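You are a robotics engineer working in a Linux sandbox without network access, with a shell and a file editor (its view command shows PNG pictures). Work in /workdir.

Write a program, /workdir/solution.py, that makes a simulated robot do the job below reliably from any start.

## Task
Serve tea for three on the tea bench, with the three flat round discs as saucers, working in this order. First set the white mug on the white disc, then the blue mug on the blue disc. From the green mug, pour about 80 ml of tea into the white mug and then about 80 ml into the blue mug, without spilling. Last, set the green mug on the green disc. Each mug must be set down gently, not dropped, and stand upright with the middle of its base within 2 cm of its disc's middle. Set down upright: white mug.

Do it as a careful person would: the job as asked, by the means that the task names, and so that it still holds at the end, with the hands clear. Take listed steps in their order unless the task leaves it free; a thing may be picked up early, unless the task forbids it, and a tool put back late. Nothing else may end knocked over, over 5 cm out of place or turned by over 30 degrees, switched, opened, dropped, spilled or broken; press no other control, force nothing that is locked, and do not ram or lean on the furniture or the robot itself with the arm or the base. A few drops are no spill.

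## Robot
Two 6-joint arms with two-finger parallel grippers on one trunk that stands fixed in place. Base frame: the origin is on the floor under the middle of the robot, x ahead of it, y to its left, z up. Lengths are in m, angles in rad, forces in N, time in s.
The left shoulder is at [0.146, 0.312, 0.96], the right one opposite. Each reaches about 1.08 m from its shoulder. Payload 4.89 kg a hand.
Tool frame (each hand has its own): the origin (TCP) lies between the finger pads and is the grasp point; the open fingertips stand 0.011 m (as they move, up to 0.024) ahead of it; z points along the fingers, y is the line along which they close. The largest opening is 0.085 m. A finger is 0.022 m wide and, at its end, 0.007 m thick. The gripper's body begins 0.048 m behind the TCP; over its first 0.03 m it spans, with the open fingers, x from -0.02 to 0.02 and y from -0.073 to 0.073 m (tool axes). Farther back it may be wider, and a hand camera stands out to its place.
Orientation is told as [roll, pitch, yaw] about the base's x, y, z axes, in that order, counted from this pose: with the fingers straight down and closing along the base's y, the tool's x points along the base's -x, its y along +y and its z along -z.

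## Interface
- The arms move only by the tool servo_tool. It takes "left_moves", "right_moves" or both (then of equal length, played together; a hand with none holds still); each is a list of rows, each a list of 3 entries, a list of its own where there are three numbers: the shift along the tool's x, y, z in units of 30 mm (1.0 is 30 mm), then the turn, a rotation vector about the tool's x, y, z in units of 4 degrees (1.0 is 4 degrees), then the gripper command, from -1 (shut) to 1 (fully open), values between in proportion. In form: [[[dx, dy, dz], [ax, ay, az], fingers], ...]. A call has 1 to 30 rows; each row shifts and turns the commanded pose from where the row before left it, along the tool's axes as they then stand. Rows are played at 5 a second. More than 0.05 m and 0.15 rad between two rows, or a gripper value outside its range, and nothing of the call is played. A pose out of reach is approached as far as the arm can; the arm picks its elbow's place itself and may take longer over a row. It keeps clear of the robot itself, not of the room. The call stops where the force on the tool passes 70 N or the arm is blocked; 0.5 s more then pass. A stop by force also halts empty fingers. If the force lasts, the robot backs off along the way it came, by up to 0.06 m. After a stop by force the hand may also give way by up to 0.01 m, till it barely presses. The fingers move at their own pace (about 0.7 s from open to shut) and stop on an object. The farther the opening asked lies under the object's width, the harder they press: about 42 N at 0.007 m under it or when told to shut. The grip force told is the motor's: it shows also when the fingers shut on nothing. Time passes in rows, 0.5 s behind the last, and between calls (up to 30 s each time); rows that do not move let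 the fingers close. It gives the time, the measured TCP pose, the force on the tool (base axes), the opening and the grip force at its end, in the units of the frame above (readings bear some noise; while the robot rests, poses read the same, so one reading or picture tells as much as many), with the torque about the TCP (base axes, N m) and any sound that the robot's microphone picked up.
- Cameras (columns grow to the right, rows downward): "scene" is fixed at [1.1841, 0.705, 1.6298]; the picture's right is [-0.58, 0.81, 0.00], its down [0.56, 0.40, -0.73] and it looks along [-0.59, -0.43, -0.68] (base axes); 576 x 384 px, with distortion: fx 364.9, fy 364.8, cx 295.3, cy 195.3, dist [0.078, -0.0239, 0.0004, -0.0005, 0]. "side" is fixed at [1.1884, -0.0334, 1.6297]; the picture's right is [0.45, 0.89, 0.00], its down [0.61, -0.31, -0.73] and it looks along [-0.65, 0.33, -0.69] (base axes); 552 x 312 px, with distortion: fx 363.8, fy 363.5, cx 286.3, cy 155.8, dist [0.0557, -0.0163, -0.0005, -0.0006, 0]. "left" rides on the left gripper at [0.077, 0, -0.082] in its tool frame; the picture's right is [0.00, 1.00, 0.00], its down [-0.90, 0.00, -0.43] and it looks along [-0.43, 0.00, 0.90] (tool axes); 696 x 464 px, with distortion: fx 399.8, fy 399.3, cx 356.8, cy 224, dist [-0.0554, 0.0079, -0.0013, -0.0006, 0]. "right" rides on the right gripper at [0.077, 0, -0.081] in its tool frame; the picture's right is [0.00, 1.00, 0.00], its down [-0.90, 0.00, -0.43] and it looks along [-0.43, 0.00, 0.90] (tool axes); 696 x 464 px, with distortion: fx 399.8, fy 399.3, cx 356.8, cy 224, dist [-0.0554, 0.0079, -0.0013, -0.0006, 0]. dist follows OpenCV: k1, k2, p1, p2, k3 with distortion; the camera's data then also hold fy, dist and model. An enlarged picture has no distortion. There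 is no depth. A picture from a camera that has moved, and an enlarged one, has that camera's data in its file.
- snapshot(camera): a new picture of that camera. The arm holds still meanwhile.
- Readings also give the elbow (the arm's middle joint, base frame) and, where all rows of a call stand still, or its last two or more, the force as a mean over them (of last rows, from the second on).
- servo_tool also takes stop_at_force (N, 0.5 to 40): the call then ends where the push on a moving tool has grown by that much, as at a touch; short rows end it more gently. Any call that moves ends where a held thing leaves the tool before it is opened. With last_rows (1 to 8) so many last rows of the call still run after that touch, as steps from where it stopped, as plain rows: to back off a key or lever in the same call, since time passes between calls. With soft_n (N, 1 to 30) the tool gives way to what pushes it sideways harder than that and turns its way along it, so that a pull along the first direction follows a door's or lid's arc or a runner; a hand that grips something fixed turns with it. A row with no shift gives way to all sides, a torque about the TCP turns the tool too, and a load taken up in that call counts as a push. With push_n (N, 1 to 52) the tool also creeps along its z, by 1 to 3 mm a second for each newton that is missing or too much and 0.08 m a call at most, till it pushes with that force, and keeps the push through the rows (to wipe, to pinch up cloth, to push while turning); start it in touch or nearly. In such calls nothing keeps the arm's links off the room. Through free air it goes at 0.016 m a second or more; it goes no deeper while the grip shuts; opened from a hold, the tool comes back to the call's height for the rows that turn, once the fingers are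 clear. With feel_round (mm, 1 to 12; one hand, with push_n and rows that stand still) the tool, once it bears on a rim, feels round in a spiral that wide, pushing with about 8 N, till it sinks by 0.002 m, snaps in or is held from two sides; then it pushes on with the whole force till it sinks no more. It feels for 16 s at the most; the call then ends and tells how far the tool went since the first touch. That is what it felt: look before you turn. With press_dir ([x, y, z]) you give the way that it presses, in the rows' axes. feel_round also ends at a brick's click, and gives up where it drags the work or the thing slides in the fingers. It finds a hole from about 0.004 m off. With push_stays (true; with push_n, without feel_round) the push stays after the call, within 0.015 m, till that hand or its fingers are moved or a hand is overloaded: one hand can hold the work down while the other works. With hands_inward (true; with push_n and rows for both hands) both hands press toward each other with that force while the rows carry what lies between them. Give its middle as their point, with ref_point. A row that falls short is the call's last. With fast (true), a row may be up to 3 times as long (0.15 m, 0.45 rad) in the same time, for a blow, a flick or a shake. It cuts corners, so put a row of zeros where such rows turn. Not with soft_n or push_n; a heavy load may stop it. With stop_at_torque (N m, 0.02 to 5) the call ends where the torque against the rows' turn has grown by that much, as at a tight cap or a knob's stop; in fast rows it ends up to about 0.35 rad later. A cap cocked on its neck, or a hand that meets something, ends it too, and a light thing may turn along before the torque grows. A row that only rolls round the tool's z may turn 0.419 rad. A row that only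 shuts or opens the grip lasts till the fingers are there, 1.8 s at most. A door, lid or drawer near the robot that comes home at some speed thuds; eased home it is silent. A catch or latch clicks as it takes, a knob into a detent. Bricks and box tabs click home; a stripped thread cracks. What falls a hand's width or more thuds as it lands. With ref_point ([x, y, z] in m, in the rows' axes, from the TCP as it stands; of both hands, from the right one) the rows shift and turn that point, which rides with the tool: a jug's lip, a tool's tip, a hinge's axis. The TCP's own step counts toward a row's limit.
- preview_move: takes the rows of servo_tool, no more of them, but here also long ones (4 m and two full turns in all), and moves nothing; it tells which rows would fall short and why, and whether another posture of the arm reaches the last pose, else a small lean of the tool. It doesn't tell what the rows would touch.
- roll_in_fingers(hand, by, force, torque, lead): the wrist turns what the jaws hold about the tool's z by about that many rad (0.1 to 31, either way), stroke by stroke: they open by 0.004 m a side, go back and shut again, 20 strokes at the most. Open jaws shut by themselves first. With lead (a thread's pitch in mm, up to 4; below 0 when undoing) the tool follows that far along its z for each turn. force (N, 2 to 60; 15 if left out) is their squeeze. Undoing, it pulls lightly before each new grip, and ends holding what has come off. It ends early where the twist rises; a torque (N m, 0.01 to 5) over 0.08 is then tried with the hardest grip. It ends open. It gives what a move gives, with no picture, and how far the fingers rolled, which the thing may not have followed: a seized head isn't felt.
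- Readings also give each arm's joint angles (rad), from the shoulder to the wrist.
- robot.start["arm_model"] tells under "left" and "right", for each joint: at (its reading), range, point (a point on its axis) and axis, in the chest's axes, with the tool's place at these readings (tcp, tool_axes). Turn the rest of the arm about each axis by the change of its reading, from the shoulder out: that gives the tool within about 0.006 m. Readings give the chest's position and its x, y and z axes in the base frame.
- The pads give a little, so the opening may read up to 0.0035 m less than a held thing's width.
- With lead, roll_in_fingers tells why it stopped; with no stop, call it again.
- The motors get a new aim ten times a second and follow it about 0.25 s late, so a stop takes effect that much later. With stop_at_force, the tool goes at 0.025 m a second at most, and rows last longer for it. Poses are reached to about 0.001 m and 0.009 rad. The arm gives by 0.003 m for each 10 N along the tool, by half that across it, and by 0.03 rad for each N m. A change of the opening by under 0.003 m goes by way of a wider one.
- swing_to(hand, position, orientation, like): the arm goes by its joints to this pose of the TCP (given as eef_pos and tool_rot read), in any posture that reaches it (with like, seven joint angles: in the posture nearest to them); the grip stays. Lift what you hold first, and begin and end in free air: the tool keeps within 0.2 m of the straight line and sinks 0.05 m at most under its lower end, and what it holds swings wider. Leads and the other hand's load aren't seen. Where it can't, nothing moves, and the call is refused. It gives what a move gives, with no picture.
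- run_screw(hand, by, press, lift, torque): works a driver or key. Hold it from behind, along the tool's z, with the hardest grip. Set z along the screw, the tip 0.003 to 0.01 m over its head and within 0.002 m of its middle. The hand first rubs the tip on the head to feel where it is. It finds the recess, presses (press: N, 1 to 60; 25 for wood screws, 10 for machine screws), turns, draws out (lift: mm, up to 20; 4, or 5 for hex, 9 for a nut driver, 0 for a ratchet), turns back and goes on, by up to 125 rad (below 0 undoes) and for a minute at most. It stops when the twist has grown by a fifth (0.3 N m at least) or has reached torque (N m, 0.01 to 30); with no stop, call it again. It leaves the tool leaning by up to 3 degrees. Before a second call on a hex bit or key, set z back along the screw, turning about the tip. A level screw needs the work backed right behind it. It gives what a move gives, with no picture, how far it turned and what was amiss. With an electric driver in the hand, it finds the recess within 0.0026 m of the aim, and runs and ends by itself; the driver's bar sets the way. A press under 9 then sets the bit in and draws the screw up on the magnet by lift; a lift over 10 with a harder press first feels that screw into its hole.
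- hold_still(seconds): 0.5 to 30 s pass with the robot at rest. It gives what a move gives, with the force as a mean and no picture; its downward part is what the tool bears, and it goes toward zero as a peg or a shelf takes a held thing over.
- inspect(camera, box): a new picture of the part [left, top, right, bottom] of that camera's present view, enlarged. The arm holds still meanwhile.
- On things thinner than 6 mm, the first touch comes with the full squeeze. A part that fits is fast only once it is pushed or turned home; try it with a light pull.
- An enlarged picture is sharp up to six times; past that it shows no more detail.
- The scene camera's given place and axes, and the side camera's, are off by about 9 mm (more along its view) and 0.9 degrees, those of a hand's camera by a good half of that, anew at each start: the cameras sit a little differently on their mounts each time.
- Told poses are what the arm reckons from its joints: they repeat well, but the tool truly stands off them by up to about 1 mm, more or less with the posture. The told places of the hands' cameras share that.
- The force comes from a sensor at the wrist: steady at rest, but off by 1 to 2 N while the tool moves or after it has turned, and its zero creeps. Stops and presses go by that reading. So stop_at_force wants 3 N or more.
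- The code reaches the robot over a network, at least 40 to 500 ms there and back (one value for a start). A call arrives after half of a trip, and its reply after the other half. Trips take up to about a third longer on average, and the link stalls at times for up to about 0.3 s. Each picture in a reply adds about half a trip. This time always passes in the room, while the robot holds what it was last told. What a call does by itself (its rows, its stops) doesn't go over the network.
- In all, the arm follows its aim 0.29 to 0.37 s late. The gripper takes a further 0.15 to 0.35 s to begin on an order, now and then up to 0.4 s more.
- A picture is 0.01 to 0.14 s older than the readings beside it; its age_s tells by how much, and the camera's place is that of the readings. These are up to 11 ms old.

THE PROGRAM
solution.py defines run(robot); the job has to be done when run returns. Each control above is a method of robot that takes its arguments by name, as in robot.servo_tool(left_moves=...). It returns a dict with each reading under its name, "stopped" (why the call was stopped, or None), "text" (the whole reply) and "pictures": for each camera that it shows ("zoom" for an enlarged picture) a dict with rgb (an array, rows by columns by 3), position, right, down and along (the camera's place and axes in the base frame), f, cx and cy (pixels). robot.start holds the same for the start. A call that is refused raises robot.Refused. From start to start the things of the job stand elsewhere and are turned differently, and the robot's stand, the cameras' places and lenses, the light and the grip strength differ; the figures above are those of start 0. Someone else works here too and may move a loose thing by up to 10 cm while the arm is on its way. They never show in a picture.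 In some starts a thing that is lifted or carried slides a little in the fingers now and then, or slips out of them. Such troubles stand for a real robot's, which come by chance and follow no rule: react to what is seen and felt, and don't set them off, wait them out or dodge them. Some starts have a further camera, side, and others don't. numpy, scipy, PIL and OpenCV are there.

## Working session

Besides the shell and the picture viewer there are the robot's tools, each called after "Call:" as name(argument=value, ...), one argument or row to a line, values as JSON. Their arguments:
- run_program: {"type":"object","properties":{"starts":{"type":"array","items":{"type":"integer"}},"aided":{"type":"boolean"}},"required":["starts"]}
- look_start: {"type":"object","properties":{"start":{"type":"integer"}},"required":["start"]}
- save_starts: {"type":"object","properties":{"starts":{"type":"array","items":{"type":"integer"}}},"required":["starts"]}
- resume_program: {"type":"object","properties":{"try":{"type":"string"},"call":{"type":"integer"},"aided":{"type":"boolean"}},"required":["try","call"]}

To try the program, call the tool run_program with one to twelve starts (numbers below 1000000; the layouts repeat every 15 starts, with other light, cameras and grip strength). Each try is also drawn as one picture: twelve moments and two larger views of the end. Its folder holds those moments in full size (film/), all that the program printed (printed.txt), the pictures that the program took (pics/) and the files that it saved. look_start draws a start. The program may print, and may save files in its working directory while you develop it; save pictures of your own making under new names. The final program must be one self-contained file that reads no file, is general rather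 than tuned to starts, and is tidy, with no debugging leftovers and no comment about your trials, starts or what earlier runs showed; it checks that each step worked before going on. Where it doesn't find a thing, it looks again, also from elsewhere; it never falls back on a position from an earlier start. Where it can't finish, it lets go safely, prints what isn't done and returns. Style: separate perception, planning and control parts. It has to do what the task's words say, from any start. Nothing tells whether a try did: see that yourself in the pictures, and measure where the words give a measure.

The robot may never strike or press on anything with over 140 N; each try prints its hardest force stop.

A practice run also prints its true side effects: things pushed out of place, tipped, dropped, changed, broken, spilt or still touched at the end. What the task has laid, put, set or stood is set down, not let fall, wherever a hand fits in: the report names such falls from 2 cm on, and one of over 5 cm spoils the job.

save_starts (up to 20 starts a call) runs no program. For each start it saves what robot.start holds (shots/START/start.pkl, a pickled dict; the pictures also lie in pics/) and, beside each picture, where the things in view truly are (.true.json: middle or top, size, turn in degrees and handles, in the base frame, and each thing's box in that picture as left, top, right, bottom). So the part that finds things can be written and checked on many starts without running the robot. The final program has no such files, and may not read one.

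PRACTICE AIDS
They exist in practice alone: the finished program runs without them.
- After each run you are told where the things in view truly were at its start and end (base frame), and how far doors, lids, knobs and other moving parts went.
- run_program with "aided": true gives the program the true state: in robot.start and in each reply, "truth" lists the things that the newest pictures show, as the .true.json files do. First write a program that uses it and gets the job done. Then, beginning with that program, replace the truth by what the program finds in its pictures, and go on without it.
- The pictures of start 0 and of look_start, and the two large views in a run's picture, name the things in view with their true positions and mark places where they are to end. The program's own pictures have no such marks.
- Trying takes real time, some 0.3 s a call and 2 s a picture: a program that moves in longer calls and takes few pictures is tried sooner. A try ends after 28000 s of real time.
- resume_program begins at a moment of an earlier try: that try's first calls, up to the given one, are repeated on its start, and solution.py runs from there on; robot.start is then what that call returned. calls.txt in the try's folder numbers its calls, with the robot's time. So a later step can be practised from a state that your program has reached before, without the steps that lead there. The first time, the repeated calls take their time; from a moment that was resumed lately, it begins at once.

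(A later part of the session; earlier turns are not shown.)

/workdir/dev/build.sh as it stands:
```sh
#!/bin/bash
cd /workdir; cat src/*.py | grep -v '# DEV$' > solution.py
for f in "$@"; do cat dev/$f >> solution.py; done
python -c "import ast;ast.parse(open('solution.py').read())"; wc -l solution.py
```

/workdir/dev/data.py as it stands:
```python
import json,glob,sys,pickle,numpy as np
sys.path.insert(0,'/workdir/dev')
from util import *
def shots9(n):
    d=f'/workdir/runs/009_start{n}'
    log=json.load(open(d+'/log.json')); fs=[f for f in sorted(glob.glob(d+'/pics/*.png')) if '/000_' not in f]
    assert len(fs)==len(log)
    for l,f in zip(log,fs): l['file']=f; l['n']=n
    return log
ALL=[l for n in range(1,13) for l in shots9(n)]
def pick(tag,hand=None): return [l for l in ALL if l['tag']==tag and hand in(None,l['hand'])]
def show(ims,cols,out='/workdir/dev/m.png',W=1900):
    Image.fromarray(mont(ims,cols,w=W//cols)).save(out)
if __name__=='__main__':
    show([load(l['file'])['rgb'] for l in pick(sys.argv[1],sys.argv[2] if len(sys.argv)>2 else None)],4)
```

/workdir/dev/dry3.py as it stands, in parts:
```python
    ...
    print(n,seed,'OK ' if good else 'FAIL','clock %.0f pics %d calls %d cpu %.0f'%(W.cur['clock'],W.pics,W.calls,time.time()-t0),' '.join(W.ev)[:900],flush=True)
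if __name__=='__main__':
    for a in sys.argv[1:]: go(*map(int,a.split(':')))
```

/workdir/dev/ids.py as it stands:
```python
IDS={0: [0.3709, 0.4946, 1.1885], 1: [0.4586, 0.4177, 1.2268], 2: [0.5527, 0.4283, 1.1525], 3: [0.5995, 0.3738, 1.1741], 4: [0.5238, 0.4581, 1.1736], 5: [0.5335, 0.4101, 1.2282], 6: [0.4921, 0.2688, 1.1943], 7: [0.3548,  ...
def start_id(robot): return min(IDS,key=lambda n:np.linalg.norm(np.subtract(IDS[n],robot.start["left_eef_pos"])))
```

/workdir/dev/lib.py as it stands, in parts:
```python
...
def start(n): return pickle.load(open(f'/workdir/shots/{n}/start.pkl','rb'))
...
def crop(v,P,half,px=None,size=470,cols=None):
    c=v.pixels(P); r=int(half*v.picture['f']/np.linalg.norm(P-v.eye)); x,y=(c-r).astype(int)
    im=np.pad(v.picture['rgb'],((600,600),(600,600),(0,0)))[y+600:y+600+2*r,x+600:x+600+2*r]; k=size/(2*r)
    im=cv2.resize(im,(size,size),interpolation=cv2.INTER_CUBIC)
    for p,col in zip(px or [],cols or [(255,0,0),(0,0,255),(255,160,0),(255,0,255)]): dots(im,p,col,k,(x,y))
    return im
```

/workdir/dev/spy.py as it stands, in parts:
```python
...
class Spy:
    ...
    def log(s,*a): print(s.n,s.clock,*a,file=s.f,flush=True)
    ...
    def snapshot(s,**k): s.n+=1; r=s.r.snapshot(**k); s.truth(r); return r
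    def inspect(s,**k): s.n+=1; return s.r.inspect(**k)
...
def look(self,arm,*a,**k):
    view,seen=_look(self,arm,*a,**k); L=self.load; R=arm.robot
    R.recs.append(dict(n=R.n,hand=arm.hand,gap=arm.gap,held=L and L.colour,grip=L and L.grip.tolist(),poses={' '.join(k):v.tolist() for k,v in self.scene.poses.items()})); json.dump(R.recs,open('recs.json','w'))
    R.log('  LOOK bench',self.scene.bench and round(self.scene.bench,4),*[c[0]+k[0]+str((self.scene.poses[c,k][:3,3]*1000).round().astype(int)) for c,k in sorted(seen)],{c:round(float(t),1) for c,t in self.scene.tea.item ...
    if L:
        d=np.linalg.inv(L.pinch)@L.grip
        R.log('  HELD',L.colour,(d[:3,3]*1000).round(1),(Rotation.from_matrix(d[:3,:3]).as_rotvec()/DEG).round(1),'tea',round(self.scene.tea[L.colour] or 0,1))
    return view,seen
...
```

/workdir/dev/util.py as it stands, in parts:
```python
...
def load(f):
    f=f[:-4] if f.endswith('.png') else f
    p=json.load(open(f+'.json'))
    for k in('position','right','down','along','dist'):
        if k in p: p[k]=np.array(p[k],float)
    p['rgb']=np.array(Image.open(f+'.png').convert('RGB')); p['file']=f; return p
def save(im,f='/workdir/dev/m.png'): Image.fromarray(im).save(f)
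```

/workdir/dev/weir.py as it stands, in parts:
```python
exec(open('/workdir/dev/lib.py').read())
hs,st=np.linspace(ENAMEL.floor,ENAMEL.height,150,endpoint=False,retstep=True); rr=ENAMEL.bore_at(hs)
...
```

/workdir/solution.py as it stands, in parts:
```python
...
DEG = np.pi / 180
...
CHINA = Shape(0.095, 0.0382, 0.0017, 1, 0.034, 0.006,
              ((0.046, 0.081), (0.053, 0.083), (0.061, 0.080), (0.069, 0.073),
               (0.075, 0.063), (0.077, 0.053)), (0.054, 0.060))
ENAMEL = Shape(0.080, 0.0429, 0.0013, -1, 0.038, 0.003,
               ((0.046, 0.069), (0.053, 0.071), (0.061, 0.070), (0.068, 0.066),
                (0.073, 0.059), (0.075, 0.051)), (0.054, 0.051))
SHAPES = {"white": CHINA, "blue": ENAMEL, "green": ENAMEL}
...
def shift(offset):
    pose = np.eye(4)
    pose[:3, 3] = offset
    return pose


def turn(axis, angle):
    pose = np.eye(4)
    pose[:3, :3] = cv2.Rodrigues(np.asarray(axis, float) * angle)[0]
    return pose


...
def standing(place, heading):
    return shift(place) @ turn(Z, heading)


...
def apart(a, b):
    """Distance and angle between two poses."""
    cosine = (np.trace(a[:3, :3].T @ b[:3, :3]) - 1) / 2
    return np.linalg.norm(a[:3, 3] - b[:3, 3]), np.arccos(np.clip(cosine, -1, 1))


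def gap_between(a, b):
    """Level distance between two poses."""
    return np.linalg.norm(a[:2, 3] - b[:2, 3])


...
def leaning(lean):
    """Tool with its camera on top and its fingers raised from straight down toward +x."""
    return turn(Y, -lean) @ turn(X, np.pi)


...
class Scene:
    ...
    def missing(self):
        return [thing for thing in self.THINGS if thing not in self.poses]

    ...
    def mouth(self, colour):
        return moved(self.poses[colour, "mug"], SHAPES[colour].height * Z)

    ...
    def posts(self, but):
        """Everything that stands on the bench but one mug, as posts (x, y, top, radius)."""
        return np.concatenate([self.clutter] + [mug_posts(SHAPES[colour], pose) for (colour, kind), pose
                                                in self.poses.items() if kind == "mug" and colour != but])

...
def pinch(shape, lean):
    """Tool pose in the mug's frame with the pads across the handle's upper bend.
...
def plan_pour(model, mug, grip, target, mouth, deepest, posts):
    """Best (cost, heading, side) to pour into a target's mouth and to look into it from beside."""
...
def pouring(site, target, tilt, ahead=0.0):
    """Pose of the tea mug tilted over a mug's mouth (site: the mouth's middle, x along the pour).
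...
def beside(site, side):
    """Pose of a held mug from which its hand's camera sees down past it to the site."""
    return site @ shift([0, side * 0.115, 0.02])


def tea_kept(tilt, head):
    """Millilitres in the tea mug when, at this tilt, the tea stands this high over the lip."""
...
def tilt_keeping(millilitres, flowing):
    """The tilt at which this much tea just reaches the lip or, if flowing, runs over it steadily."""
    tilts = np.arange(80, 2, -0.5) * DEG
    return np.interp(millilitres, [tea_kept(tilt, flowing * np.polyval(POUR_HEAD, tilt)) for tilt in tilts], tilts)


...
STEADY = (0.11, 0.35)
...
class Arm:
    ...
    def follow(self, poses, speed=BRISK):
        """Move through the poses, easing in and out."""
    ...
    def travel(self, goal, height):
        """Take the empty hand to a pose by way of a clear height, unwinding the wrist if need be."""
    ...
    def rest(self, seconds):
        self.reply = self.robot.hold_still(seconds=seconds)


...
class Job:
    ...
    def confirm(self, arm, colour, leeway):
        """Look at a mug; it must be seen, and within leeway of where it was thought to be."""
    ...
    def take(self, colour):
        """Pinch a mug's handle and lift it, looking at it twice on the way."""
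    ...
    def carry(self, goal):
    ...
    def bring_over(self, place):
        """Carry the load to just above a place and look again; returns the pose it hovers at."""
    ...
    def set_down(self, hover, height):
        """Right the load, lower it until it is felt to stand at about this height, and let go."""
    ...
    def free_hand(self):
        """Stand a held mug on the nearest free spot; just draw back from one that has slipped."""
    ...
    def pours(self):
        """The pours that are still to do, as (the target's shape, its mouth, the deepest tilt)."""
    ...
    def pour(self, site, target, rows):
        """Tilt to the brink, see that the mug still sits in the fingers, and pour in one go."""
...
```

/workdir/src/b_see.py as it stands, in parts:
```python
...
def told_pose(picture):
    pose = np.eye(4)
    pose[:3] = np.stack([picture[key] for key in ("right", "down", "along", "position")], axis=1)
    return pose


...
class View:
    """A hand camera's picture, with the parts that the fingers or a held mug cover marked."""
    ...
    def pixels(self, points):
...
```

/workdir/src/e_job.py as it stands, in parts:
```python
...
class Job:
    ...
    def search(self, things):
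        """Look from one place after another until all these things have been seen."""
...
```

Call:
run_program(
  starts=[0,1,2,3,4,5,6,7,8,9,11,12],
  aided=true,
)

```text
start 0: the program ran to its end; ended at 138 s after 76 calls; force stops 0; side effects: none; picture: runs/011_start0/film.png
truly, at the start (base frame, m): mug middle [0.796, 0.127, 0.847], turned 180.0 degrees; wear disc middle [0.636, 0.135, 0.803], turned 18.0 degrees; enamel mug middle [0.839, 0.477, 0.84], turned 180.0 degrees; wear disc middle [0.685, 0.307, 0.803], turned 11.0 degrees; enamel mug middle [0.671, 0.624, 0.84], turned 180.0 degrees; wear disc middle [0.656, 0.504, 0.803], turned 163.0 degrees
truly, at the end (base frame, m): mug middle [0.62, 0.135, 0.853], turned 179.0 degrees; wear disc middle [0.636, 0.135, 0.803], turned 18.0 degrees; enamel mug middle [0.671, 0.307, 0.846], turned 169.0 degrees; wear disc middle [0.685, 0.307, 0.803], turned 11.0 degrees; enamel mug middle [0.64, 0.505, 0.846], turned 171.0 degrees; wear disc middle [0.656, 0.504, 0.803], turned 163.0 degrees
truly, parts that move: kettle switch turns from 0 (shut) to 14 (open) degrees: 0 at the start, 0 to 0 on the way, 0 at the end; kettle lid turns from 0 (shut) to 82 (open) degrees: -0 at the start, -0 to -0 on the way, -0 at the end; spoons drawer slides from 0 (shut) to 429 (open) mm: 0 at the start, 0 to 0 on the way, 0 at the end; tea towels drawer slides from 0 (shut) to 429 (open) mm: -0 at the start, -0 to -0 on the way, -0 at the end; lunch box lid turns from 0 (shut) to 105 (open) degrees: -0 at the start, -0 to -0 on the way, -0 at the end
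pace 1.0 ahead -0.004
The white mug holds about 75 ml.
The blue mug holds about 75 ml.

start 1: the program ran to its end; ended at 214 s after 92 calls; force stops 0; side effects: none; picture: runs/011_start1/film.png
truly, at the start (base frame, m): mug middle [0.824, 0.181, 0.847], turned 180.0 degrees; wear disc middle [0.711, -0.021, 0.803], turned 64.0 degrees; enamel mug middle [0.913, 0.356, 0.84], turned 180.0 degrees; wear disc middle [0.657, 0.265, 0.803], turned -173.0 degrees; enamel mug middle [0.843, 0.492, 0.84], turned 180.0 degrees; wear disc middle [0.725, 0.621, 0.803], turned -53.0 degrees
truly, at the end (base frame, m): mug middle [0.691, -0.026, 0.853], turned 179.0 degrees; wear disc middle [0.711, -0.021, 0.803], turned 64.0 degrees; enamel mug middle [0.643, 0.265, 0.846], turned 166.0 degrees; wear disc middle [0.657, 0.265, 0.803], turned -173.0 degrees; enamel mug middle [0.708, 0.62, 0.846], turned 178.0 degrees; wear disc middle [0.725, 0.621, 0.803], turned -53.0 degrees
truly, parts that move: kettle switch turns from 0 (shut) to 14 (open) degrees: 0 at the start, 0 to 0 on the way, 0 at the end; kettle lid turns from 0 (shut) to 82 (open) degrees: -0 at the start, -0 to -0 on the way, -0 at the end; spoons drawer slides from 0 (shut) to 429 (open) mm: 0 at the start, 0 to 0 on the way, 0 at the end; tea towels drawer slides from 0 (shut) to 429 (open) mm: -0 at the start, -0 to -0 on the way, -0 at the end; lunch box lid turns from 0 (shut) to 105 (open) degrees: -0 at the start, -0 to -0 on the way, -0 at the end
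pace 1.0 ahead 0.002
Trying again, as there is no free way for the white mug.
Trying again, as there is no free way for the white mug.
The white mug holds about 78 ml.
The blue mug holds about 78 ml.

start 2: the program ran to its end; ended at 244 s after 145 calls; force stops 0; side effects: none; picture: runs/011_start2/film.png
truly, at the start (base frame, m): mug middle [0.896, -0.041, 0.847], turned 180.0 degrees; wear disc middle [0.671, -0.097, 0.803], turned -143.0 degrees; enamel mug middle [0.864, 0.371, 0.84], turned 180.0 degrees; wear disc middle [0.64, 0.188, 0.803], turned 175.0 degrees; enamel mug middle [0.809, 0.491, 0.84], turned 180.0 degrees; wear disc middle [0.641, 0.584, 0.803], turned -36.0 degrees
truly, at the end (base frame, m): mug middle [0.896, -0.041, 0.847], turned 180.0 degrees; wear disc middle [0.671, -0.097, 0.803], turned -143.0 degrees; enamel mug middle [0.864, 0.371, 0.84], turned 180.0 degrees; wear disc middle [0.64, 0.188, 0.803], turned 175.0 degrees; enamel mug middle [0.807, 0.492, 0.84], turned 180.0 degrees; wear disc middle [0.641, 0.584, 0.803], turned -36.0 degrees; kettle switch middle [0.914, 0.162, 0.838], turned to 0.0 degrees (shut 0.0, open 14.0); kettle base middle [1.01, 0.218, 0.811], turned -90.0 degrees; sponge middle [0.95, 0.83, 0.816]; kettle middle [1.01, 0.186, 0.914], turned -90.0 degrees; kettle lid middle [1.011, 0.214, 1.015], turned to -0.0 degrees (shut 0.0, open 82.0)
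truly, parts that move: spoons drawer slides from 0 (shut) to 429 (open) mm: 0 at the start, 0 to 0 on the way, 0 at the end; kettle lid turns from 0 (shut) to 82 (open) degrees: -0 at the start, -0 to -0 on the way, -0 at the end; kettle switch turns from 0 (shut) to 14 (open) degrees: 0 at the start, 0 to 0 on the way, 0 at the end; tea towels drawer slides from 0 (shut) to 429 (open) mm: -0 at the start, -0 to -0 on the way, -0 at the end
58 0 0 [2.3 0.7] 2.2 15.5
50 0 0 [1.6 0.5] 0.1 2.9
42 0 0 [-1.8  3.8] 15.0 15.5
34 0 0 [-2.3  3.8] 14.8 22.1
26 0 0 [-3.3  4.4] 16.0 23.0
58 -3 1.5 [ 1.6 -1.6] 3.4 4.4
50 -3 1.5 [ 1.8 -0.6] 1.4 7.9
42 -3 1.5 [ 1.2 -0.1] 1.0 4.0
50 -6 3 [1.4 0.4] 3.5 14.2

start 3: the program ran to its end; ended at 161 s after 83 calls; force stops 0; side effects: none; picture: runs/011_start3/film.png
truly, at the start (base frame, m): mug middle [1.034, -0.087, 0.847], turned 180.0 degrees; wear disc middle [0.667, 0.019, 0.803], turned 28.0 degrees; enamel mug middle [0.827, 0.153, 0.84], turned 180.0 degrees; wear disc middle [0.652, 0.235, 0.803], turned -66.0 degrees; enamel mug middle [0.647, 0.593, 0.84], turned 180.0 degrees; wear disc middle [0.65, 0.473, 0.803], turned -24.0 degrees
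truly, at the end (base frame, m): mug middle [0.647, 0.02, 0.853], turned -177.0 degrees; wear disc middle [0.667, 0.019, 0.803], turned 28.0 degrees; enamel mug middle [0.636, 0.232, 0.846], turned -173.0 degrees; wear disc middle [0.652, 0.235, 0.803], turned -66.0 degrees; enamel mug middle [0.635, 0.477, 0.846], turned 168.0 degrees; wear disc middle [0.65, 0.473, 0.803], turned -24.0 degrees
truly, parts that move: kettle switch turns from 0 (shut) to 14 (open) degrees: 0 at the start, 0 to 0 on the way, 0 at the end; kettle lid turns from 0 (shut) to 82 (open) degrees: -0 at the start, -0 to -0 on the way, -0 at the end; microwave door turns from 0 (shut) to 100 (open) degrees: 0 at the start, 0 to 0 on the way, 0 at the end; microwave turntable turns from 0 (shut) to 90 (open) degrees: 0 at the start, 0 to 0 on the way, 0 at the end; spoons drawer slides from 0 (shut) to 429 (open) mm: 0 at the start, 0 to 0 on the way, 0 at the end; tea towels drawer slides from 0 (shut) to 429 (open) mm: -0 at the start, -0 to -0 on the way, -0 at the end
pace 1.0 ahead 0.008
Trying again, as the white mug has moved.
The white mug holds about 73 ml.
The blue mug holds about 80 ml.

start 4: the program ran to its end; ended at 160 s after 83 calls; force stops 0; side effects: none; picture: runs/011_start4/film.png
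truly, at the start (base frame, m): mug middle [0.797, -0.105, 0.847], turned 180.0 degrees; wear disc middle [0.689, 0.057, 0.803], turned 9.0 degrees; enamel mug middle [1.013, 0.522, 0.84], turned 180.0 degrees; wear disc middle [0.791, 0.224, 0.803], turned 173.0 degrees; enamel mug middle [0.896, 0.689, 0.84], turned 180.0 degrees; wear disc middle [0.689, 0.601, 0.803], turned 140.0 degrees
truly, at the end (base frame, m): mug middle [0.673, 0.059, 0.853], turned -180.0 degrees; wear disc middle [0.689, 0.057, 0.803], turned 9.0 degrees; enamel mug middle [0.776, 0.226, 0.846], turned 164.0 degrees; wear disc middle [0.791, 0.224, 0.803], turned 173.0 degrees; enamel mug middle [0.676, 0.6, 0.846], turned 178.0 degrees; wear disc middle [0.689, 0.601, 0.803], turned 140.0 degrees
truly, parts that move: kettle switch turns from 0 (shut) to 14 (open) degrees: 0 at the start, 0 to 0 on the way, 0 at the end; microwave door turns from 0 (shut) to 100 (open) degrees: 0 at the start, 0 to 0 on the way, 0 at the end; kettle lid turns from 0 (shut) to 82 (open) degrees: -0 at the start, -0 to -0 on the way, -0 at the end; tea things drawer slides from 0 (shut) to 429 (open) mm: 0 at the start, 0 to 0 on the way, 0 at the end; lunch box lid turns from 0 (shut) to 105 (open) degrees: -0 at the start, -0 to -0 on the way, -0 at the end; spoons drawer slides from 0 (shut) to 429 (open) mm: 0 at the start, 0 to 0 on the way, 0 at the end; tea towels drawer slides from 0 (shut) to 429 (open) mm: -0 at the start, -0 to -0 on the way, -0 at the end
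pace 1.4 ahead -0.004
Trying again, as the blue mug has moved.
The white mug holds about 77 ml.
The blue mug holds about 80 ml.

start 5: the program ran to its end; ended at 169 s after 84 calls; force stops 0; side effects: none; picture: runs/011_start5/film.png
truly, at the start (base frame, m): mug middle [0.837, 0.158, 0.847], turned 180.0 degrees; wear disc middle [0.651, -0.055, 0.803], turned 105.0 degrees; enamel mug middle [0.96, 0.325, 0.84], turned 180.0 degrees; wear disc middle [0.732, 0.325, 0.803], turned -35.0 degrees; enamel mug middle [0.935, 0.488, 0.84], turned 180.0 degrees; wear disc middle [0.731, 0.472, 0.803], turned 73.0 degrees
truly, at the end (base frame, m): mug middle [0.634, -0.054, 0.853], turned -177.0 degrees; wear disc middle [0.651, -0.055, 0.803], turned 105.0 degrees; enamel mug middle [0.718, 0.324, 0.846], turned 171.0 degrees; wear disc middle [0.732, 0.325, 0.803], turned -35.0 degrees; enamel mug middle [0.717, 0.471, 0.846], turned 178.0 degrees; wear disc middle [0.731, 0.472, 0.803], turned 73.0 degrees
truly, parts that move: kettle switch turns from 0 (shut) to 14 (open) degrees: 0 at the start, 0 to 0 on the way, 0 at the end; kettle lid turns from 0 (shut) to 82 (open) degrees: -0 at the start, -0 to -0 on the way, -0 at the end; spoons drawer slides from 0 (shut) to 429 (open) mm: 0 at the start, 0 to 0 on the way, 0 at the end; tea towels drawer slides from 0 (shut) to 429 (open) mm: -0 at the start, -0 to -0 on the way, -0 at the end; lunch box lid turns from 0 (shut) to 105 (open) degrees: -0 at the start, -0 to -0 on the way, -0 at the end
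pace 1.4 ahead 0.002
Trying again, as the blue mug is not seen where it was.
The white mug holds about 75 ml.
The blue mug holds about 80 ml.

start 6: the program ran to its end; ended at 196 s after 82 calls; force stops 0; side effects: none; picture: runs/011_start6/film.png
truly, at the start (base frame, m): mug middle [0.994, -0.135, 0.847], turned 180.0 degrees; wear disc middle [0.689, -0.032, 0.803], turned 6.0 degrees; enamel mug middle [0.721, 0.152, 0.84], turned 180.0 degrees; wear disc middle [0.703, 0.261, 0.803], turned -112.0 degrees; enamel mug middle [0.809, 0.512, 0.84], turned 180.0 degrees; wear disc middle [0.674, 0.452, 0.803], turned -97.0 degrees
truly, at the end (base frame, m): mug middle [0.669, -0.029, 0.853], turned 178.0 degrees; wear disc middle [0.689, -0.032, 0.803], turned 6.0 degrees; enamel mug middle [0.686, 0.262, 0.846], turned -178.0 degrees; wear disc middle [0.703, 0.261, 0.803], turned -112.0 degrees; enamel mug middle [0.66, 0.453, 0.846], turned 178.0 degrees; wear disc middle [0.674, 0.452, 0.803], turned -97.0 degrees
truly, parts that move: kettle switch turns from 0 (shut) to 14 (open) degrees: 0 at the start, 0 to 0 on the way, 0 at the end; kettle lid turns from 0 (shut) to 82 (open) degrees: -0 at the start, -0 to -0 on the way, -0 at the end; microwave door turns from 0 (shut) to 100 (open) degrees: 0 at the start, 0 to 0 on the way, 0 at the end; microwave turntable turns from 0 (shut) to 90 (open) degrees: 0 at the start, 0 to 0 on the way, 0 at the end; spoons drawer slides from 0 (shut) to 429 (open) mm: 0 at the start, 0 to 0 on the way, 0 at the end; tea towels drawer slides from 0 (shut) to 429 (open) mm: -0 at the start, -0 to -0 on the way, -0 at the end; lunch box lid turns from 0 (shut) to 105 (open) degrees: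 -0 at the start, -0 to -0 on the way, -0 at the end
pace 1.4 ahead 0.008
Trying again, as things stand otherwise than it seemed.
The white mug holds about 76 ml.
The blue mug holds about 79 ml.

start 7: the program ran to its end; ended at 184 s after 80 calls; force stops 0; side effects: none; picture: runs/011_start7/film.png
truly, at the start (base frame, m): mug middle [0.708, 0.178, 0.847], turned 180.0 degrees; wear disc middle [0.689, 0.026, 0.803], turned 120.0 degrees; enamel mug middle [0.897, 0.475, 0.84], turned 180.0 degrees; wear disc middle [0.689, 0.375, 0.803], turned -102.0 degrees; enamel mug middle [0.832, 0.721, 0.84], turned 180.0 degrees; wear disc middle [0.703, 0.57, 0.803], turned 168.0 degrees
truly, at the end (base frame, m): mug middle [0.673, 0.028, 0.853], turned -178.0 degrees; wear disc middle [0.689, 0.026, 0.803], turned 120.0 degrees; enamel mug middle [0.675, 0.375, 0.846], turned 176.0 degrees; wear disc middle [0.689, 0.375, 0.803], turned -102.0 degrees; enamel mug middle [0.687, 0.568, 0.846], turned -179.0 degrees; wear disc middle [0.703, 0.57, 0.803], turned 168.0 degrees
truly, parts that move: kettle switch turns from 0 (shut) to 14 (open) degrees: 0 at the start, 0 to 0 on the way, 0 at the end; kettle lid turns from 0 (shut) to 82 (open) degrees: -0 at the start, -0 to -0 on the way, -0 at the end; spoons drawer slides from 0 (shut) to 429 (open) mm: 0 at the start, 0 to 0 on the way, 0 at the end; tea towels drawer slides from 0 (shut) to 429 (open) mm: -0 at the start, -0 to -0 on the way, -0 at the end; lunch box lid turns from 0 (shut) to 105 (open) degrees: -0 at the start, -0 to -0 on the way, -0 at the end
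pace 1.9 ahead -0.004
The white mug holds about 78 ml.
The blue mug holds about 80 ml.

start 8: the program ran to its end; ended at 248 s after 144 calls; force stops 0; side effects: none; picture: runs/011_start8/film.png
truly, at the start (base frame, m): mug middle [0.817, 0.161, 0.847], turned 180.0 degrees; wear disc middle [0.686, 0.055, 0.803], turned -17.0 degrees; enamel mug middle [0.914, 0.431, 0.84], turned -180.0 degrees; wear disc middle [0.646, 0.222, 0.803], turned -64.0 degrees; enamel mug middle [0.776, 0.647, 0.84], turned 180.0 degrees; wear disc middle [0.756, 0.504, 0.803], turned 9.0 degrees
truly, at the end (base frame, m): mug middle [0.817, 0.161, 0.847], turned 180.0 degrees; wear disc middle [0.686, 0.055, 0.803], turned -17.0 degrees; enamel mug middle [0.914, 0.431, 0.84], turned -180.0 degrees; wear disc middle [0.646, 0.222, 0.803], turned -64.0 degrees; enamel mug middle [0.76, 0.643, 0.84], turned -180.0 degrees; wear disc middle [0.756, 0.504, 0.803], turned 9.0 degrees; sponge middle [0.95, 0.83, 0.816]
truly, parts that move: spoons drawer slides from 0 (shut) to 429 (open) mm: 0 at the start, 0 to 0 on the way, 0 at the end; tea towels drawer slides from 0 (shut) to 429 (open) mm: -0 at the start, -0 to -0 on the way, -0 at the end; lunch box lid turns from 0 (shut) to 105 (open) degrees: -0 at the start, -0 to -0 on the way, -0 at the end
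58 0 0 [ 0.6 -1.3] -0.3 0.1
50 0 0 [-1.1 -0.5] 0.2 1.0
42 0 0 [-1.7 -0.7] 0.2 0.6
34 0 0 [-1.8  0.4] 0.1 0.4
26 0 0 [-4.2  2.7] 14.3 29.0
58 -3 1.5 [ 0.3 -2. ] 0.7 4.4
50 -3 1.5 [-0.3 -0.8] -0.2 0.2
42 -3 1.5 [-1.8 -0.1] 1.4 3.8
50 -6 3 [-3.2 -2.7] 9.7 18.0

start 9: the program ran to its end; ended at 271 s after 143 calls; force stops 0; side effects: none; picture: runs/011_start9/film.png
truly, at the start (base frame, m): mug middle [0.964, -0.057, 0.847], turned 180.0 degrees; wear disc middle [0.721, 0.127, 0.803], turned -81.0 degrees; enamel mug middle [0.824, 0.281, 0.84], turned 180.0 degrees; wear disc middle [0.778, 0.411, 0.803], turned -139.0 degrees; enamel mug middle [0.639, 0.595, 0.84], turned 180.0 degrees; wear disc middle [0.793, 0.573, 0.803], turned -145.0 degrees
truly, at the end (base frame, m): mug middle [0.964, -0.057, 0.847], turned 180.0 degrees; wear disc middle [0.721, 0.127, 0.803], turned -81.0 degrees; enamel mug middle [0.824, 0.281, 0.84], turned 180.0 degrees; wear disc middle [0.778, 0.411, 0.803], turned -139.0 degrees; enamel mug middle [0.644, 0.587, 0.84], turned -180.0 degrees; wear disc middle [0.793, 0.573, 0.803], turned -145.0 degrees; spoons drawer middle [0.818, 0.6, 0.66], slid to 0.0 (shut 0.0, open 0.429); tea towels drawer middle [0.818, 0.6, 0.535], slid to -0.0 (shut 0.0, open 0.429)
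truly, parts that move: spoons drawer slides from 0 (shut) to 429 (open) mm: 0 at the start, 0 to 0 on the way, 0 at the end; tea towels drawer slides from 0 (shut) to 429 (open) mm: -0 at the start, -0 to -0 on the way, -0 at the end
58 0 0 [0.1 0.6] -0.0 -0.6
50 0 0 [-0.9 -0.2] 0.3 0.6
42 0 0 [-0.2  1.1] 0.1 0.2
34 0 0 [-2.9  3.8] 14.8 22.4
26 0 0 [-3.3  3.7] 15.1 20.4
58 -3 1.5 [ 0.7 -0.5] -0.4 0.9
50 -3 1.5 [-0.3  0.9] 0.5 1.1
42 -3 1.5 [0.2 0.7] 0.2 0.7
50 -6 3 [0.2 0. ] 1.4 4.2

start 11: the program ran to its end; ended at 203 s after 93 calls; force stops 0; side effects: none; picture: runs/011_start11/film.png
truly, at the start (base frame, m): mug middle [0.829, -0.074, 0.847], turned 180.0 degrees; wear disc middle [0.692, 0.156, 0.803], turned 8.0 degrees; enamel mug middle [0.824, 0.278, 0.84], turned 180.0 degrees; wear disc middle [0.652, 0.301, 0.803], turned -76.0 degrees; enamel mug middle [0.773, 0.662, 0.84], turned 180.0 degrees; wear disc middle [0.67, 0.531, 0.803], turned -104.0 degrees
truly, at the end (base frame, m): mug middle [0.674, 0.156, 0.853], turned -180.0 degrees; wear disc middle [0.692, 0.156, 0.803], turned 8.0 degrees; enamel mug middle [0.636, 0.301, 0.846], turned -179.0 degrees; wear disc middle [0.652, 0.301, 0.803], turned -76.0 degrees; enamel mug middle [0.653, 0.532, 0.846], turned 178.0 degrees; wear disc middle [0.67, 0.531, 0.803], turned -104.0 degrees
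truly, parts that move: microwave door turns from 0 (shut) to 100 (open) degrees: 0 at the start, 0 to 0 on the way, 0 at the end; kettle switch turns from 0 (shut) to 14 (open) degrees: 0 at the start, 0 to 0 on the way, 0 at the end; kettle lid turns from 0 (shut) to 82 (open) degrees: -0 at the start, -0 to -0 on the way, -0 at the end; tea things drawer slides from 0 (shut) to 429 (open) mm: 0 at the start, 0 to 0 on the way, 0 at the end; spoons drawer slides from 0 (shut) to 429 (open) mm: 0 at the start, 0 to 0 on the way, 0 at the end; tea towels drawer slides from 0 (shut) to 429 (open) mm: -0 at the start, -0 to -0 on the way, -0 at the end
pace 1.9 ahead 0.002
Trying again, as the white mug is not seen where it was.
The white mug holds about 74 ml.
The blue mug holds about 79 ml.

start 12: the program ran to its end; ended at 211 s after 93 calls; force stops 0; side effects: none; picture: runs/011_start12/film.png
truly, at the start (base frame, m): mug middle [0.872, -0.099, 0.847], turned 180.0 degrees; wear disc middle [0.657, -0.186, 0.803], turned 146.0 degrees; enamel mug middle [0.848, 0.23, 0.84], turned -180.0 degrees; wear disc middle [0.706, 0.3, 0.803], turned 51.0 degrees; enamel mug middle [0.887, 0.44, 0.84], turned 180.0 degrees; wear disc middle [0.735, 0.643, 0.803], turned -59.0 degrees
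truly, at the end (base frame, m): mug middle [0.638, -0.188, 0.853], turned -180.0 degrees; wear disc middle [0.657, -0.186, 0.803], turned 146.0 degrees; enamel mug middle [0.692, 0.302, 0.846], turned 178.0 degrees; wear disc middle [0.706, 0.3, 0.803], turned 51.0 degrees; enamel mug middle [0.719, 0.642, 0.846], turned 179.0 degrees; wear disc middle [0.735, 0.643, 0.803], turned -59.0 degrees
truly, parts that move: kettle switch turns from 0 (shut) to 14 (open) degrees: 0 at the start, 0 to 0 on the way, 0 at the end; kettle lid turns from 0 (shut) to 82 (open) degrees: -0 at the start, -0 to -0 on the way, -0 at the end; microwave door turns from 0 (shut) to 100 (open) degrees: 0 at the start, 0 to 0 on the way, 0 at the end; tea things drawer slides from 0 (shut) to 429 (open) mm: 0 at the start, 0 to 0 on the way, 0 at the end; spoons drawer slides from 0 (shut) to 429 (open) mm: 0 at the start, 0 to 0 on the way, 0 at the end; lunch box lid turns from 0 (shut) to 105 (open) degrees: -0 at the start, -0 to -0 on the way, -0 at the end; tea towels drawer slides from 0 (shut) to 429 (open) mm: -0 at the start, -0 to -0 on the way, -0 at the end
pace 1.9 ahead 0.008
Trying again, as the white mug is not seen where it was.
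The white mug holds about 78 ml.
The blue mug holds about 80 ml.
```

```bash
cd /workdir && cat > dev/after.py <<'E'
# montage of the look after each pour: after.py run colour starts...
exec(open('/workdir/dev/lib.py').read())
import json,re
def looks(run,s):
    d=f'/workdir/runs/{run}_start{s}'; R=json.load(open(d+'/recs.json')); F=[f for f in sorted(glob.glob(d+'/pics/*.png')) if '/000_' not in f and 'zoom' not in f]
    for r,f in zip(R,F): r['file']=f
    return R,open(d+'/log.txt').read().split('\n')
if __name__=='__main__':
  run,c=sys.argv[1:3]; ims=[]
  for s in sys.argv[3:]:
    R,L=looks(run,s); ns=[int(l.split()[0]) for l in L if re.search(r'serve/pour \d',l)]
    n=ns[0] if c=='white' else ns[-1]; r=next(r for r in R if r['n']>n); p=load(r['file']); v=View(p,told_pose(p),np.eye(4))
    P=np.array(r['poses'][c+' mug'])[:3,3]+[-0.01,0,0.03]; im=crop(v,P,0.095,size=380); cv2.putText(im,s,(5,25),0,0.8,(255,0,0),2); ims.append(im)
    print(s,[l.split('{')[1][:-1].replace("'",'') for l in L if 'LOOK' in l and int(l.split()[0])>=ns[0]-3][:7])
  k=3 if len(ims)<10 else 4
  while len(ims)%k: ims.append(0*ims[0])
  cv2.imwrite('/workdir/pics/m.png',np.vstack([np.hstack(ims[i:i+k]) for i in range(0,len(ims),k)])[...,::-1])
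E
python dev/after.py 011 white 0 1 3 4 5 6 7 11 12
```

```text
0 ['green: 220.7', '', 'green: 146.0, white: 67.6', 'green: 146.0', '', 'blue: 74.6, green: 71.8', 'green: 71.8']
1 ['green: 219.7', '', 'white: 69.1, green: 142.2', 'green: 142.2', '', 'blue: 78.3, green: 64.3', 'green: 65.3']
3 ['green: 221.7', '', 'green: 148.8, white: 65.3', 'green: 146.0', '', 'blue: 81.1, green: 69.0', 'green: 68.1']
4 ['green: 219.7', '', 'green: 143.1, white: 66.8', 'green: 141.2', '', 'blue: 82.0, green: 63.4', 'green: 61.6']
5 ['green: 220.7', '', 'white: 68.3, green: 146.0', 'green: 145.0', '', 'blue: 80.2, green: 72.7', 'green: 69.0']
6 ['green: 220.7', '', 'green: 145.0, white: 69.1', 'green: 145.0', '', 'blue: 79.2, green: 66.2', 'green: 66.2']
7 ['green: 219.7', '', 'green: 142.2, white: 68.3', 'green: 143.1', '', 'blue: 80.2, green: 63.4', 'green: 63.4']
11 ['green: 220.7', '', 'green: 146.9, white: 67.6', 'green: 146.0', '', 'blue: 79.2, green: 69.9', 'green: 69.0']
12 ['green: 220.7', '', 'green: 143.1, white: 71.3', 'green: 145.0', '', 'blue: 80.2, green: 68.1', 'green: 66.2']
```

View /workdir/pics/m.png

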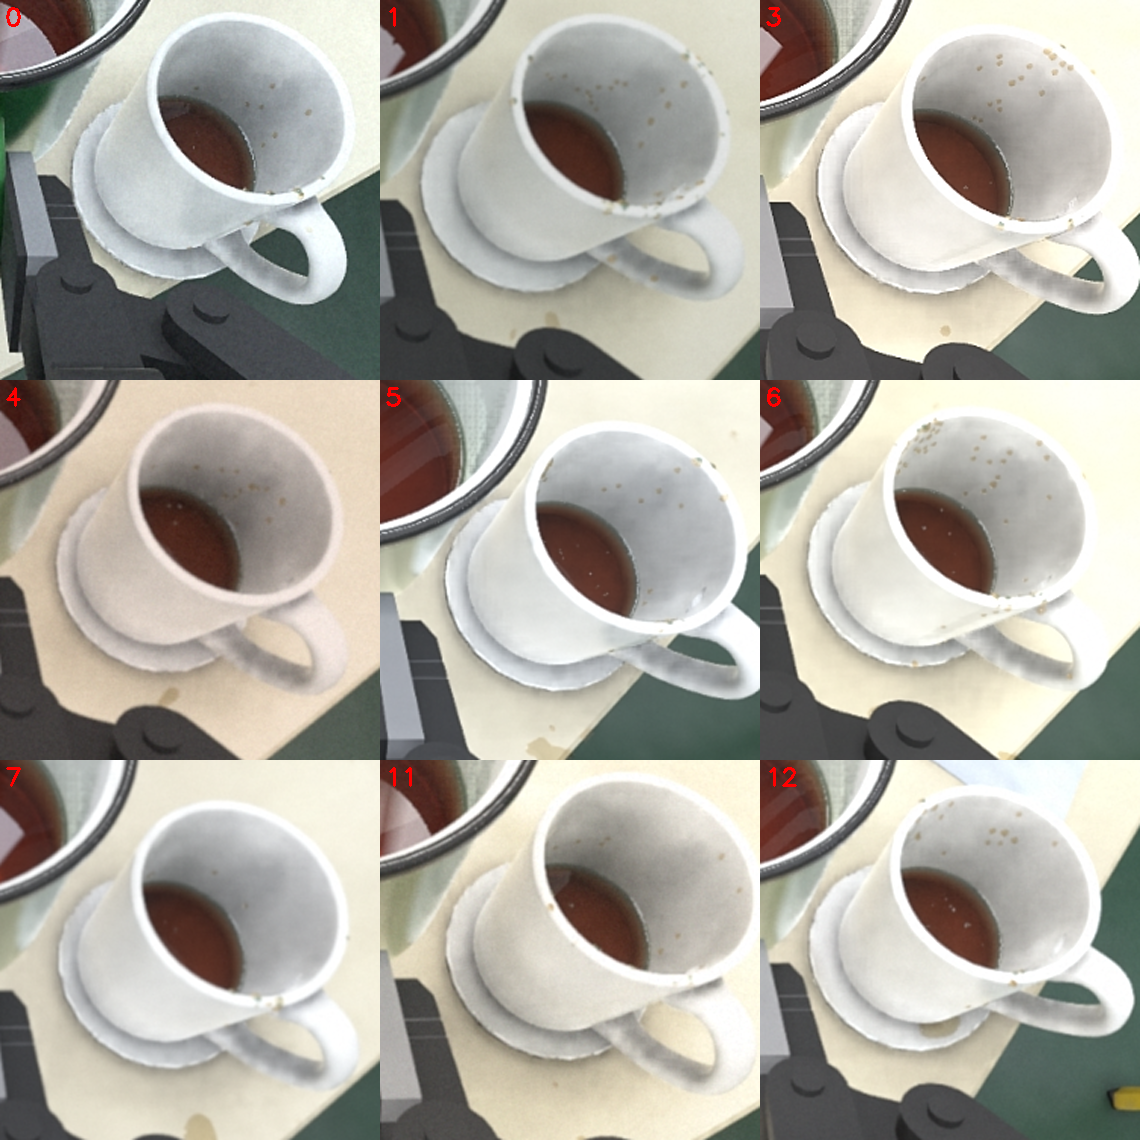

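```bash
cd /workdir && cat > dev/endv.py <<'E'
from after import *
run,c=sys.argv[1:3]; ims=[]
for s in sys.argv[3:]:
    R,L=looks(run,s); P=np.array(R[-1]['poses'][c+' mug'])[:3,3]+[-0.04,0.04,0]
    vs=[View(p,told_pose(p),np.eye(4)) for p in (load(r['file']) for r in R[-2:])]
    v=min(vs,key=lambda v:abs(v.pixels(P)[0]-348)); im=crop(v,P,0.13,size=330); cv2.putText(im,s,(5,25),0,0.8,(255,0,0),2); ims.append(im)
k=3 if len(ims)<10 else 4
while len(ims)%k: ims.append(0*ims[0])
cv2.imwrite('/workdir/pics/m.png',np.vstack([np.hstack(ims[i:i+k]) for i in range(0,len(ims),k)])[...,::-1])
E
cd dev; python endv.py 011 white 0 1 3 4 5 6 7 11 12; python -c "
import pickle; print([t for t in pickle.load(open('/workdir/shots/0/start.pkl','rb'))['truth'] if 'mug' in t['name']][-1])"
```

```text
Traceback (most recent call last):
  File "<string>", line 2, in <module>
    import pickle; print([t for t in pickle.load(open('/workdir/shots/0/start.pkl','rb'))['truth'] if 'mug' in t['name']][-1])
                                     ~~~~~~~~~~~~~~~~~~~~~~~~~~~~~~~~~~~~~~~~~~~~~~~~~~~~^^^^^^^^^
KeyError: 'truth'
```

View /workdir/pics/m.png

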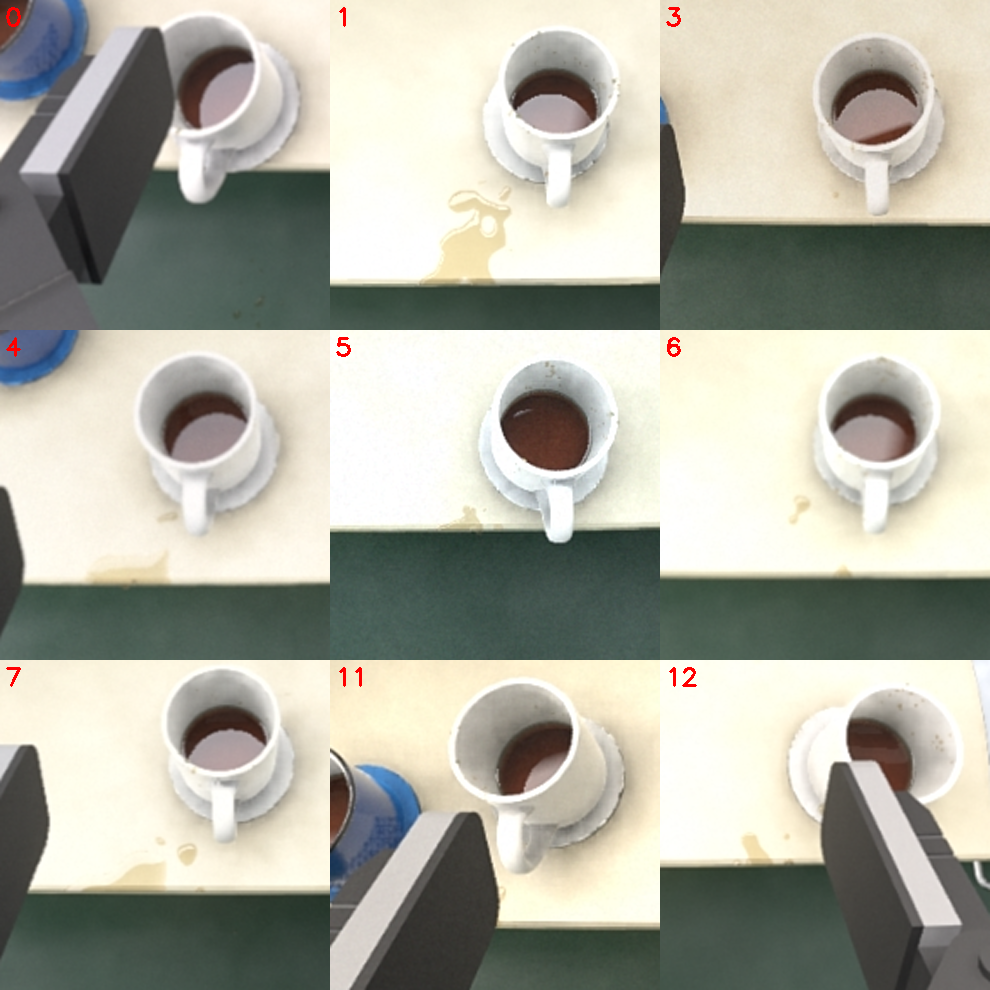

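```bash
cd /workdir && cat > dev/x2.py <<'E'
def weir(held,tilts):
    dt=0.02; HH=np.linspace(0,0.018,7); c=np.interp(np.arange(0,len(tilts)*0.2,dt),np.arange(len(tilts))*0.2,tilts); t=tilts[0]; v=held
    for x in c:
        t+=(x-t)*dt/0.1
        if t>0.5: v-=1e6*0.62*max(0,np.interp(v,[tea_kept(t,h) for h in HH],HH)-0.001)**2/np.sin(t)**2*dt
    return v
def rows_for(held,first,pace,ahead,new,most):
    on=tilt_keeping(held,False); corners=[on-8*DEG,on+(10 if first>3 else 7.5)*DEG,most]
    marks=np.r_[0,np.cumsum(np.diff(corners)/(first*DEG,pace*DEG))]
    rising=np.interp(np.arange(marks[-1],-1,-1)[::-1],marks,corners)
    if new:
        falling=np.r_[np.arange(most-7.5*DEG,3*DEG,-7.5*DEG),2*DEG,0]; dry=np.interp(range(len(falling)),(0,1,2),(ahead+.005,.023,.028))
    else:
        falling=most*(1-np.cumsum([3,4,4,4,4,4,4,4,4,3,2])/40); dry=np.interp(range(len(falling)),(0,3),(ahead,0.022))
    return [(t,ahead) for t in rising]+list(zip(falling,dry))
SW={1:(3,1.9,4,0),2:(3,1.9,4,1),3:(6,1.9,4,1),4:(6,1.9,4,1),5:(6,2.8,1,1),6:(6,2.8,1,1),8:(4,4,-2,1),10:(8,2.2,3,1),11:(6,1.4,7,1),16:(6,4,-2,1)}
def run(robot):
    n=start_id(robot); R=Spy(robot); job=Job(R); sc=job.scene; film=n not in SW; c='blue' if film else 'white'
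    job.search(sc.missing()); job.served={c:0.0}
    if film:
        a=job.arms['right']; a.travel(standing([0.72,0.17,0.95],70*DEG)@leaning(55*DEG)@turn(Z,np.pi)@shift(-job.cameras['right'].told[:3,3]),1.2); job.make_way=lambda *a:None
    elif sc.mouth(c)[1]<0.1:
        spot=np.array([0.75,0.0,0.8])
        while gap_between(sc.poses[c,'mug'],shift(spot))>0.02:
            try: job.take(c); job.set_down(job.bring_over(spot),sc.bench+.006)
            except Trouble as t: job.free_hand(); job.search(sc.missing())
    for k in range(4):
        try: job.take('green'); break
        except Trouble as t: job.free_hand(); job.search(sc.missing())
    L=job.load; home=L.pose
    cost,heading,side=plan_pour(L.arm.model,L.pose,L.grip,*job.pours()[0],sc.posts('green'))
    job.carry(beside(standing(sc.mouth(c),heading),side)); job.confirm(L.arm,c,1); site=standing(sc.mouth(c),heading); held=job.tea_left
    if film:
        top=(47 if n==0 else 43)*DEG; rows=[(t,0.004) for t in np.arange(top,24*DEG,-5*DEG)[::-1]]
        job.pour(site,SHAPES[c],rows)
        for k in range(9): robot.inspect(camera='right',box=[250,60,490,220]) if 0 else robot.snapshot(camera='right')
        L.arm.follow([pouring(site,SHAPES[c],t,0.02)@L.grip for t in np.linspace(top-5*DEG,0,6)])
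    else:
        first,pace,ahead,new=SW[n]; ms=np.array([52,56,60])*DEG
        most=np.interp(80,[held-weir(held,np.array(rows_for(held,first,pace,0,new,m))[:,0]) for m in ms],ms)
        job.pour(site,SHAPES[c],rows_for(held,first,pace,ahead/1000,new,most)); print(SW[n],round(most/DEG,1),end=' ')
    L.arm.rest(1.0); L.arm.follow([beside(site,side)@L.grip],STEADY); job.look(L.arm); print(round(held-job.tea_left,1),sc.tea[c] and round(sc.tea[c],1))
    L.arm.follow([site@shift([-0.1,side*0.125,0.05])@L.grip],STEADY); job.look(L.arm); np.save('site.npy',site)
E
python - <<'E'
import sys; sys.path.insert(0,'/workdir/dev')
E
sed -i 's/spot=np.array(\[0.75,0.0,0.8\])/F=sc.free_spots(); F=F[(F[:,0]>0.77)\&(F[:,1]>-0.03)]; spot=next(s for s in F[np.argsort(np.linalg.norm(F-[0.74,0.1,0.8],axis=1))] if room_around_mug(CHINA,shift(s)[None],sc.posts(c))>0.03)/; s/sc.bench+.006/sc.bench/' dev/x2.py
dev/build.sh spy.py ids.py x2.py; python - <<'E'
import sys; sys.path.insert(0,'/workdir')
from solution import *
for n,(first,pace,ahead,new) in SW.items():
    held=220; ms=np.array([52,56,60])*DEG; v=[held-weir(held,np.array(rows_for(held,first,pace,0,new,m))[:,0]) for m in ms]
    r=rows_for(held,first,pace,ahead/1000,new,np.interp(80,v,ms)); P=[pouring(np.eye(4),CHINA,*x)@pinch(ENAMEL,50*DEG) for x in r]
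    print(n,np.round(v),np.max([apart(a,b) for a,b in zip(P,P[1:])],0).round(3),(np.array(r)[:,0]/DEG).round().astype(int))
E
```

```text
1371 solution.py
1 [ 54.  77. 100.] [0.01  0.099] [27 28 31 34 37 40 43 45 47 49 51 53 55 56 52 47 41 35 30 24 18 13  7  3
  0]
2 [52. 75. 97.] [0.014 0.131] [27 29 32 35 38 41 44 46 47 49 51 53 55 57 49 42 34 27 19 12  4  2  0]
3 [50. 74. 97.] [0.014 0.131] [27 28 34 40 46 48 49 51 53 55 57 50 42 35 27 20 12  5  2  0]
4 [50. 74. 97.] [0.014 0.131] [27 28 34 40 46 48 49 51 53 55 57 50 42 35 27 20 12  5  2  0]
5 [44. 67. 89.] [0.013 0.131] [27 31 37 43 47 50 53 56 58 51 43 36 28 21 13  6  2  0]
6 [44. 67. 89.] [0.013 0.131] [27 31 37 43 47 50 53 56 58 51 43 36 28 21 13  6  2  0]
8 [40. 61. 82.] [0.015 0.131] [27 28 32 36 40 44 48 52 56 60 52 45 37 30 22 15  7  2  0]
10 [47. 71. 94.] [0.014 0.14 ] [27 34 42 47 49 51 53 55 58 50 43 35 28 20 13  5  2  0]
11 [ 55.  80. 103.] [0.014 0.131] [27 31 37 43 46 48 49 50 52 53 55 56 48 41 33 26 18 11  3  2  0]
16 [39. 60. 82.] [0.015 0.131] [27 31 37 43 48 52 56 60 52 45 37 30 22 15  7  2  0]
```

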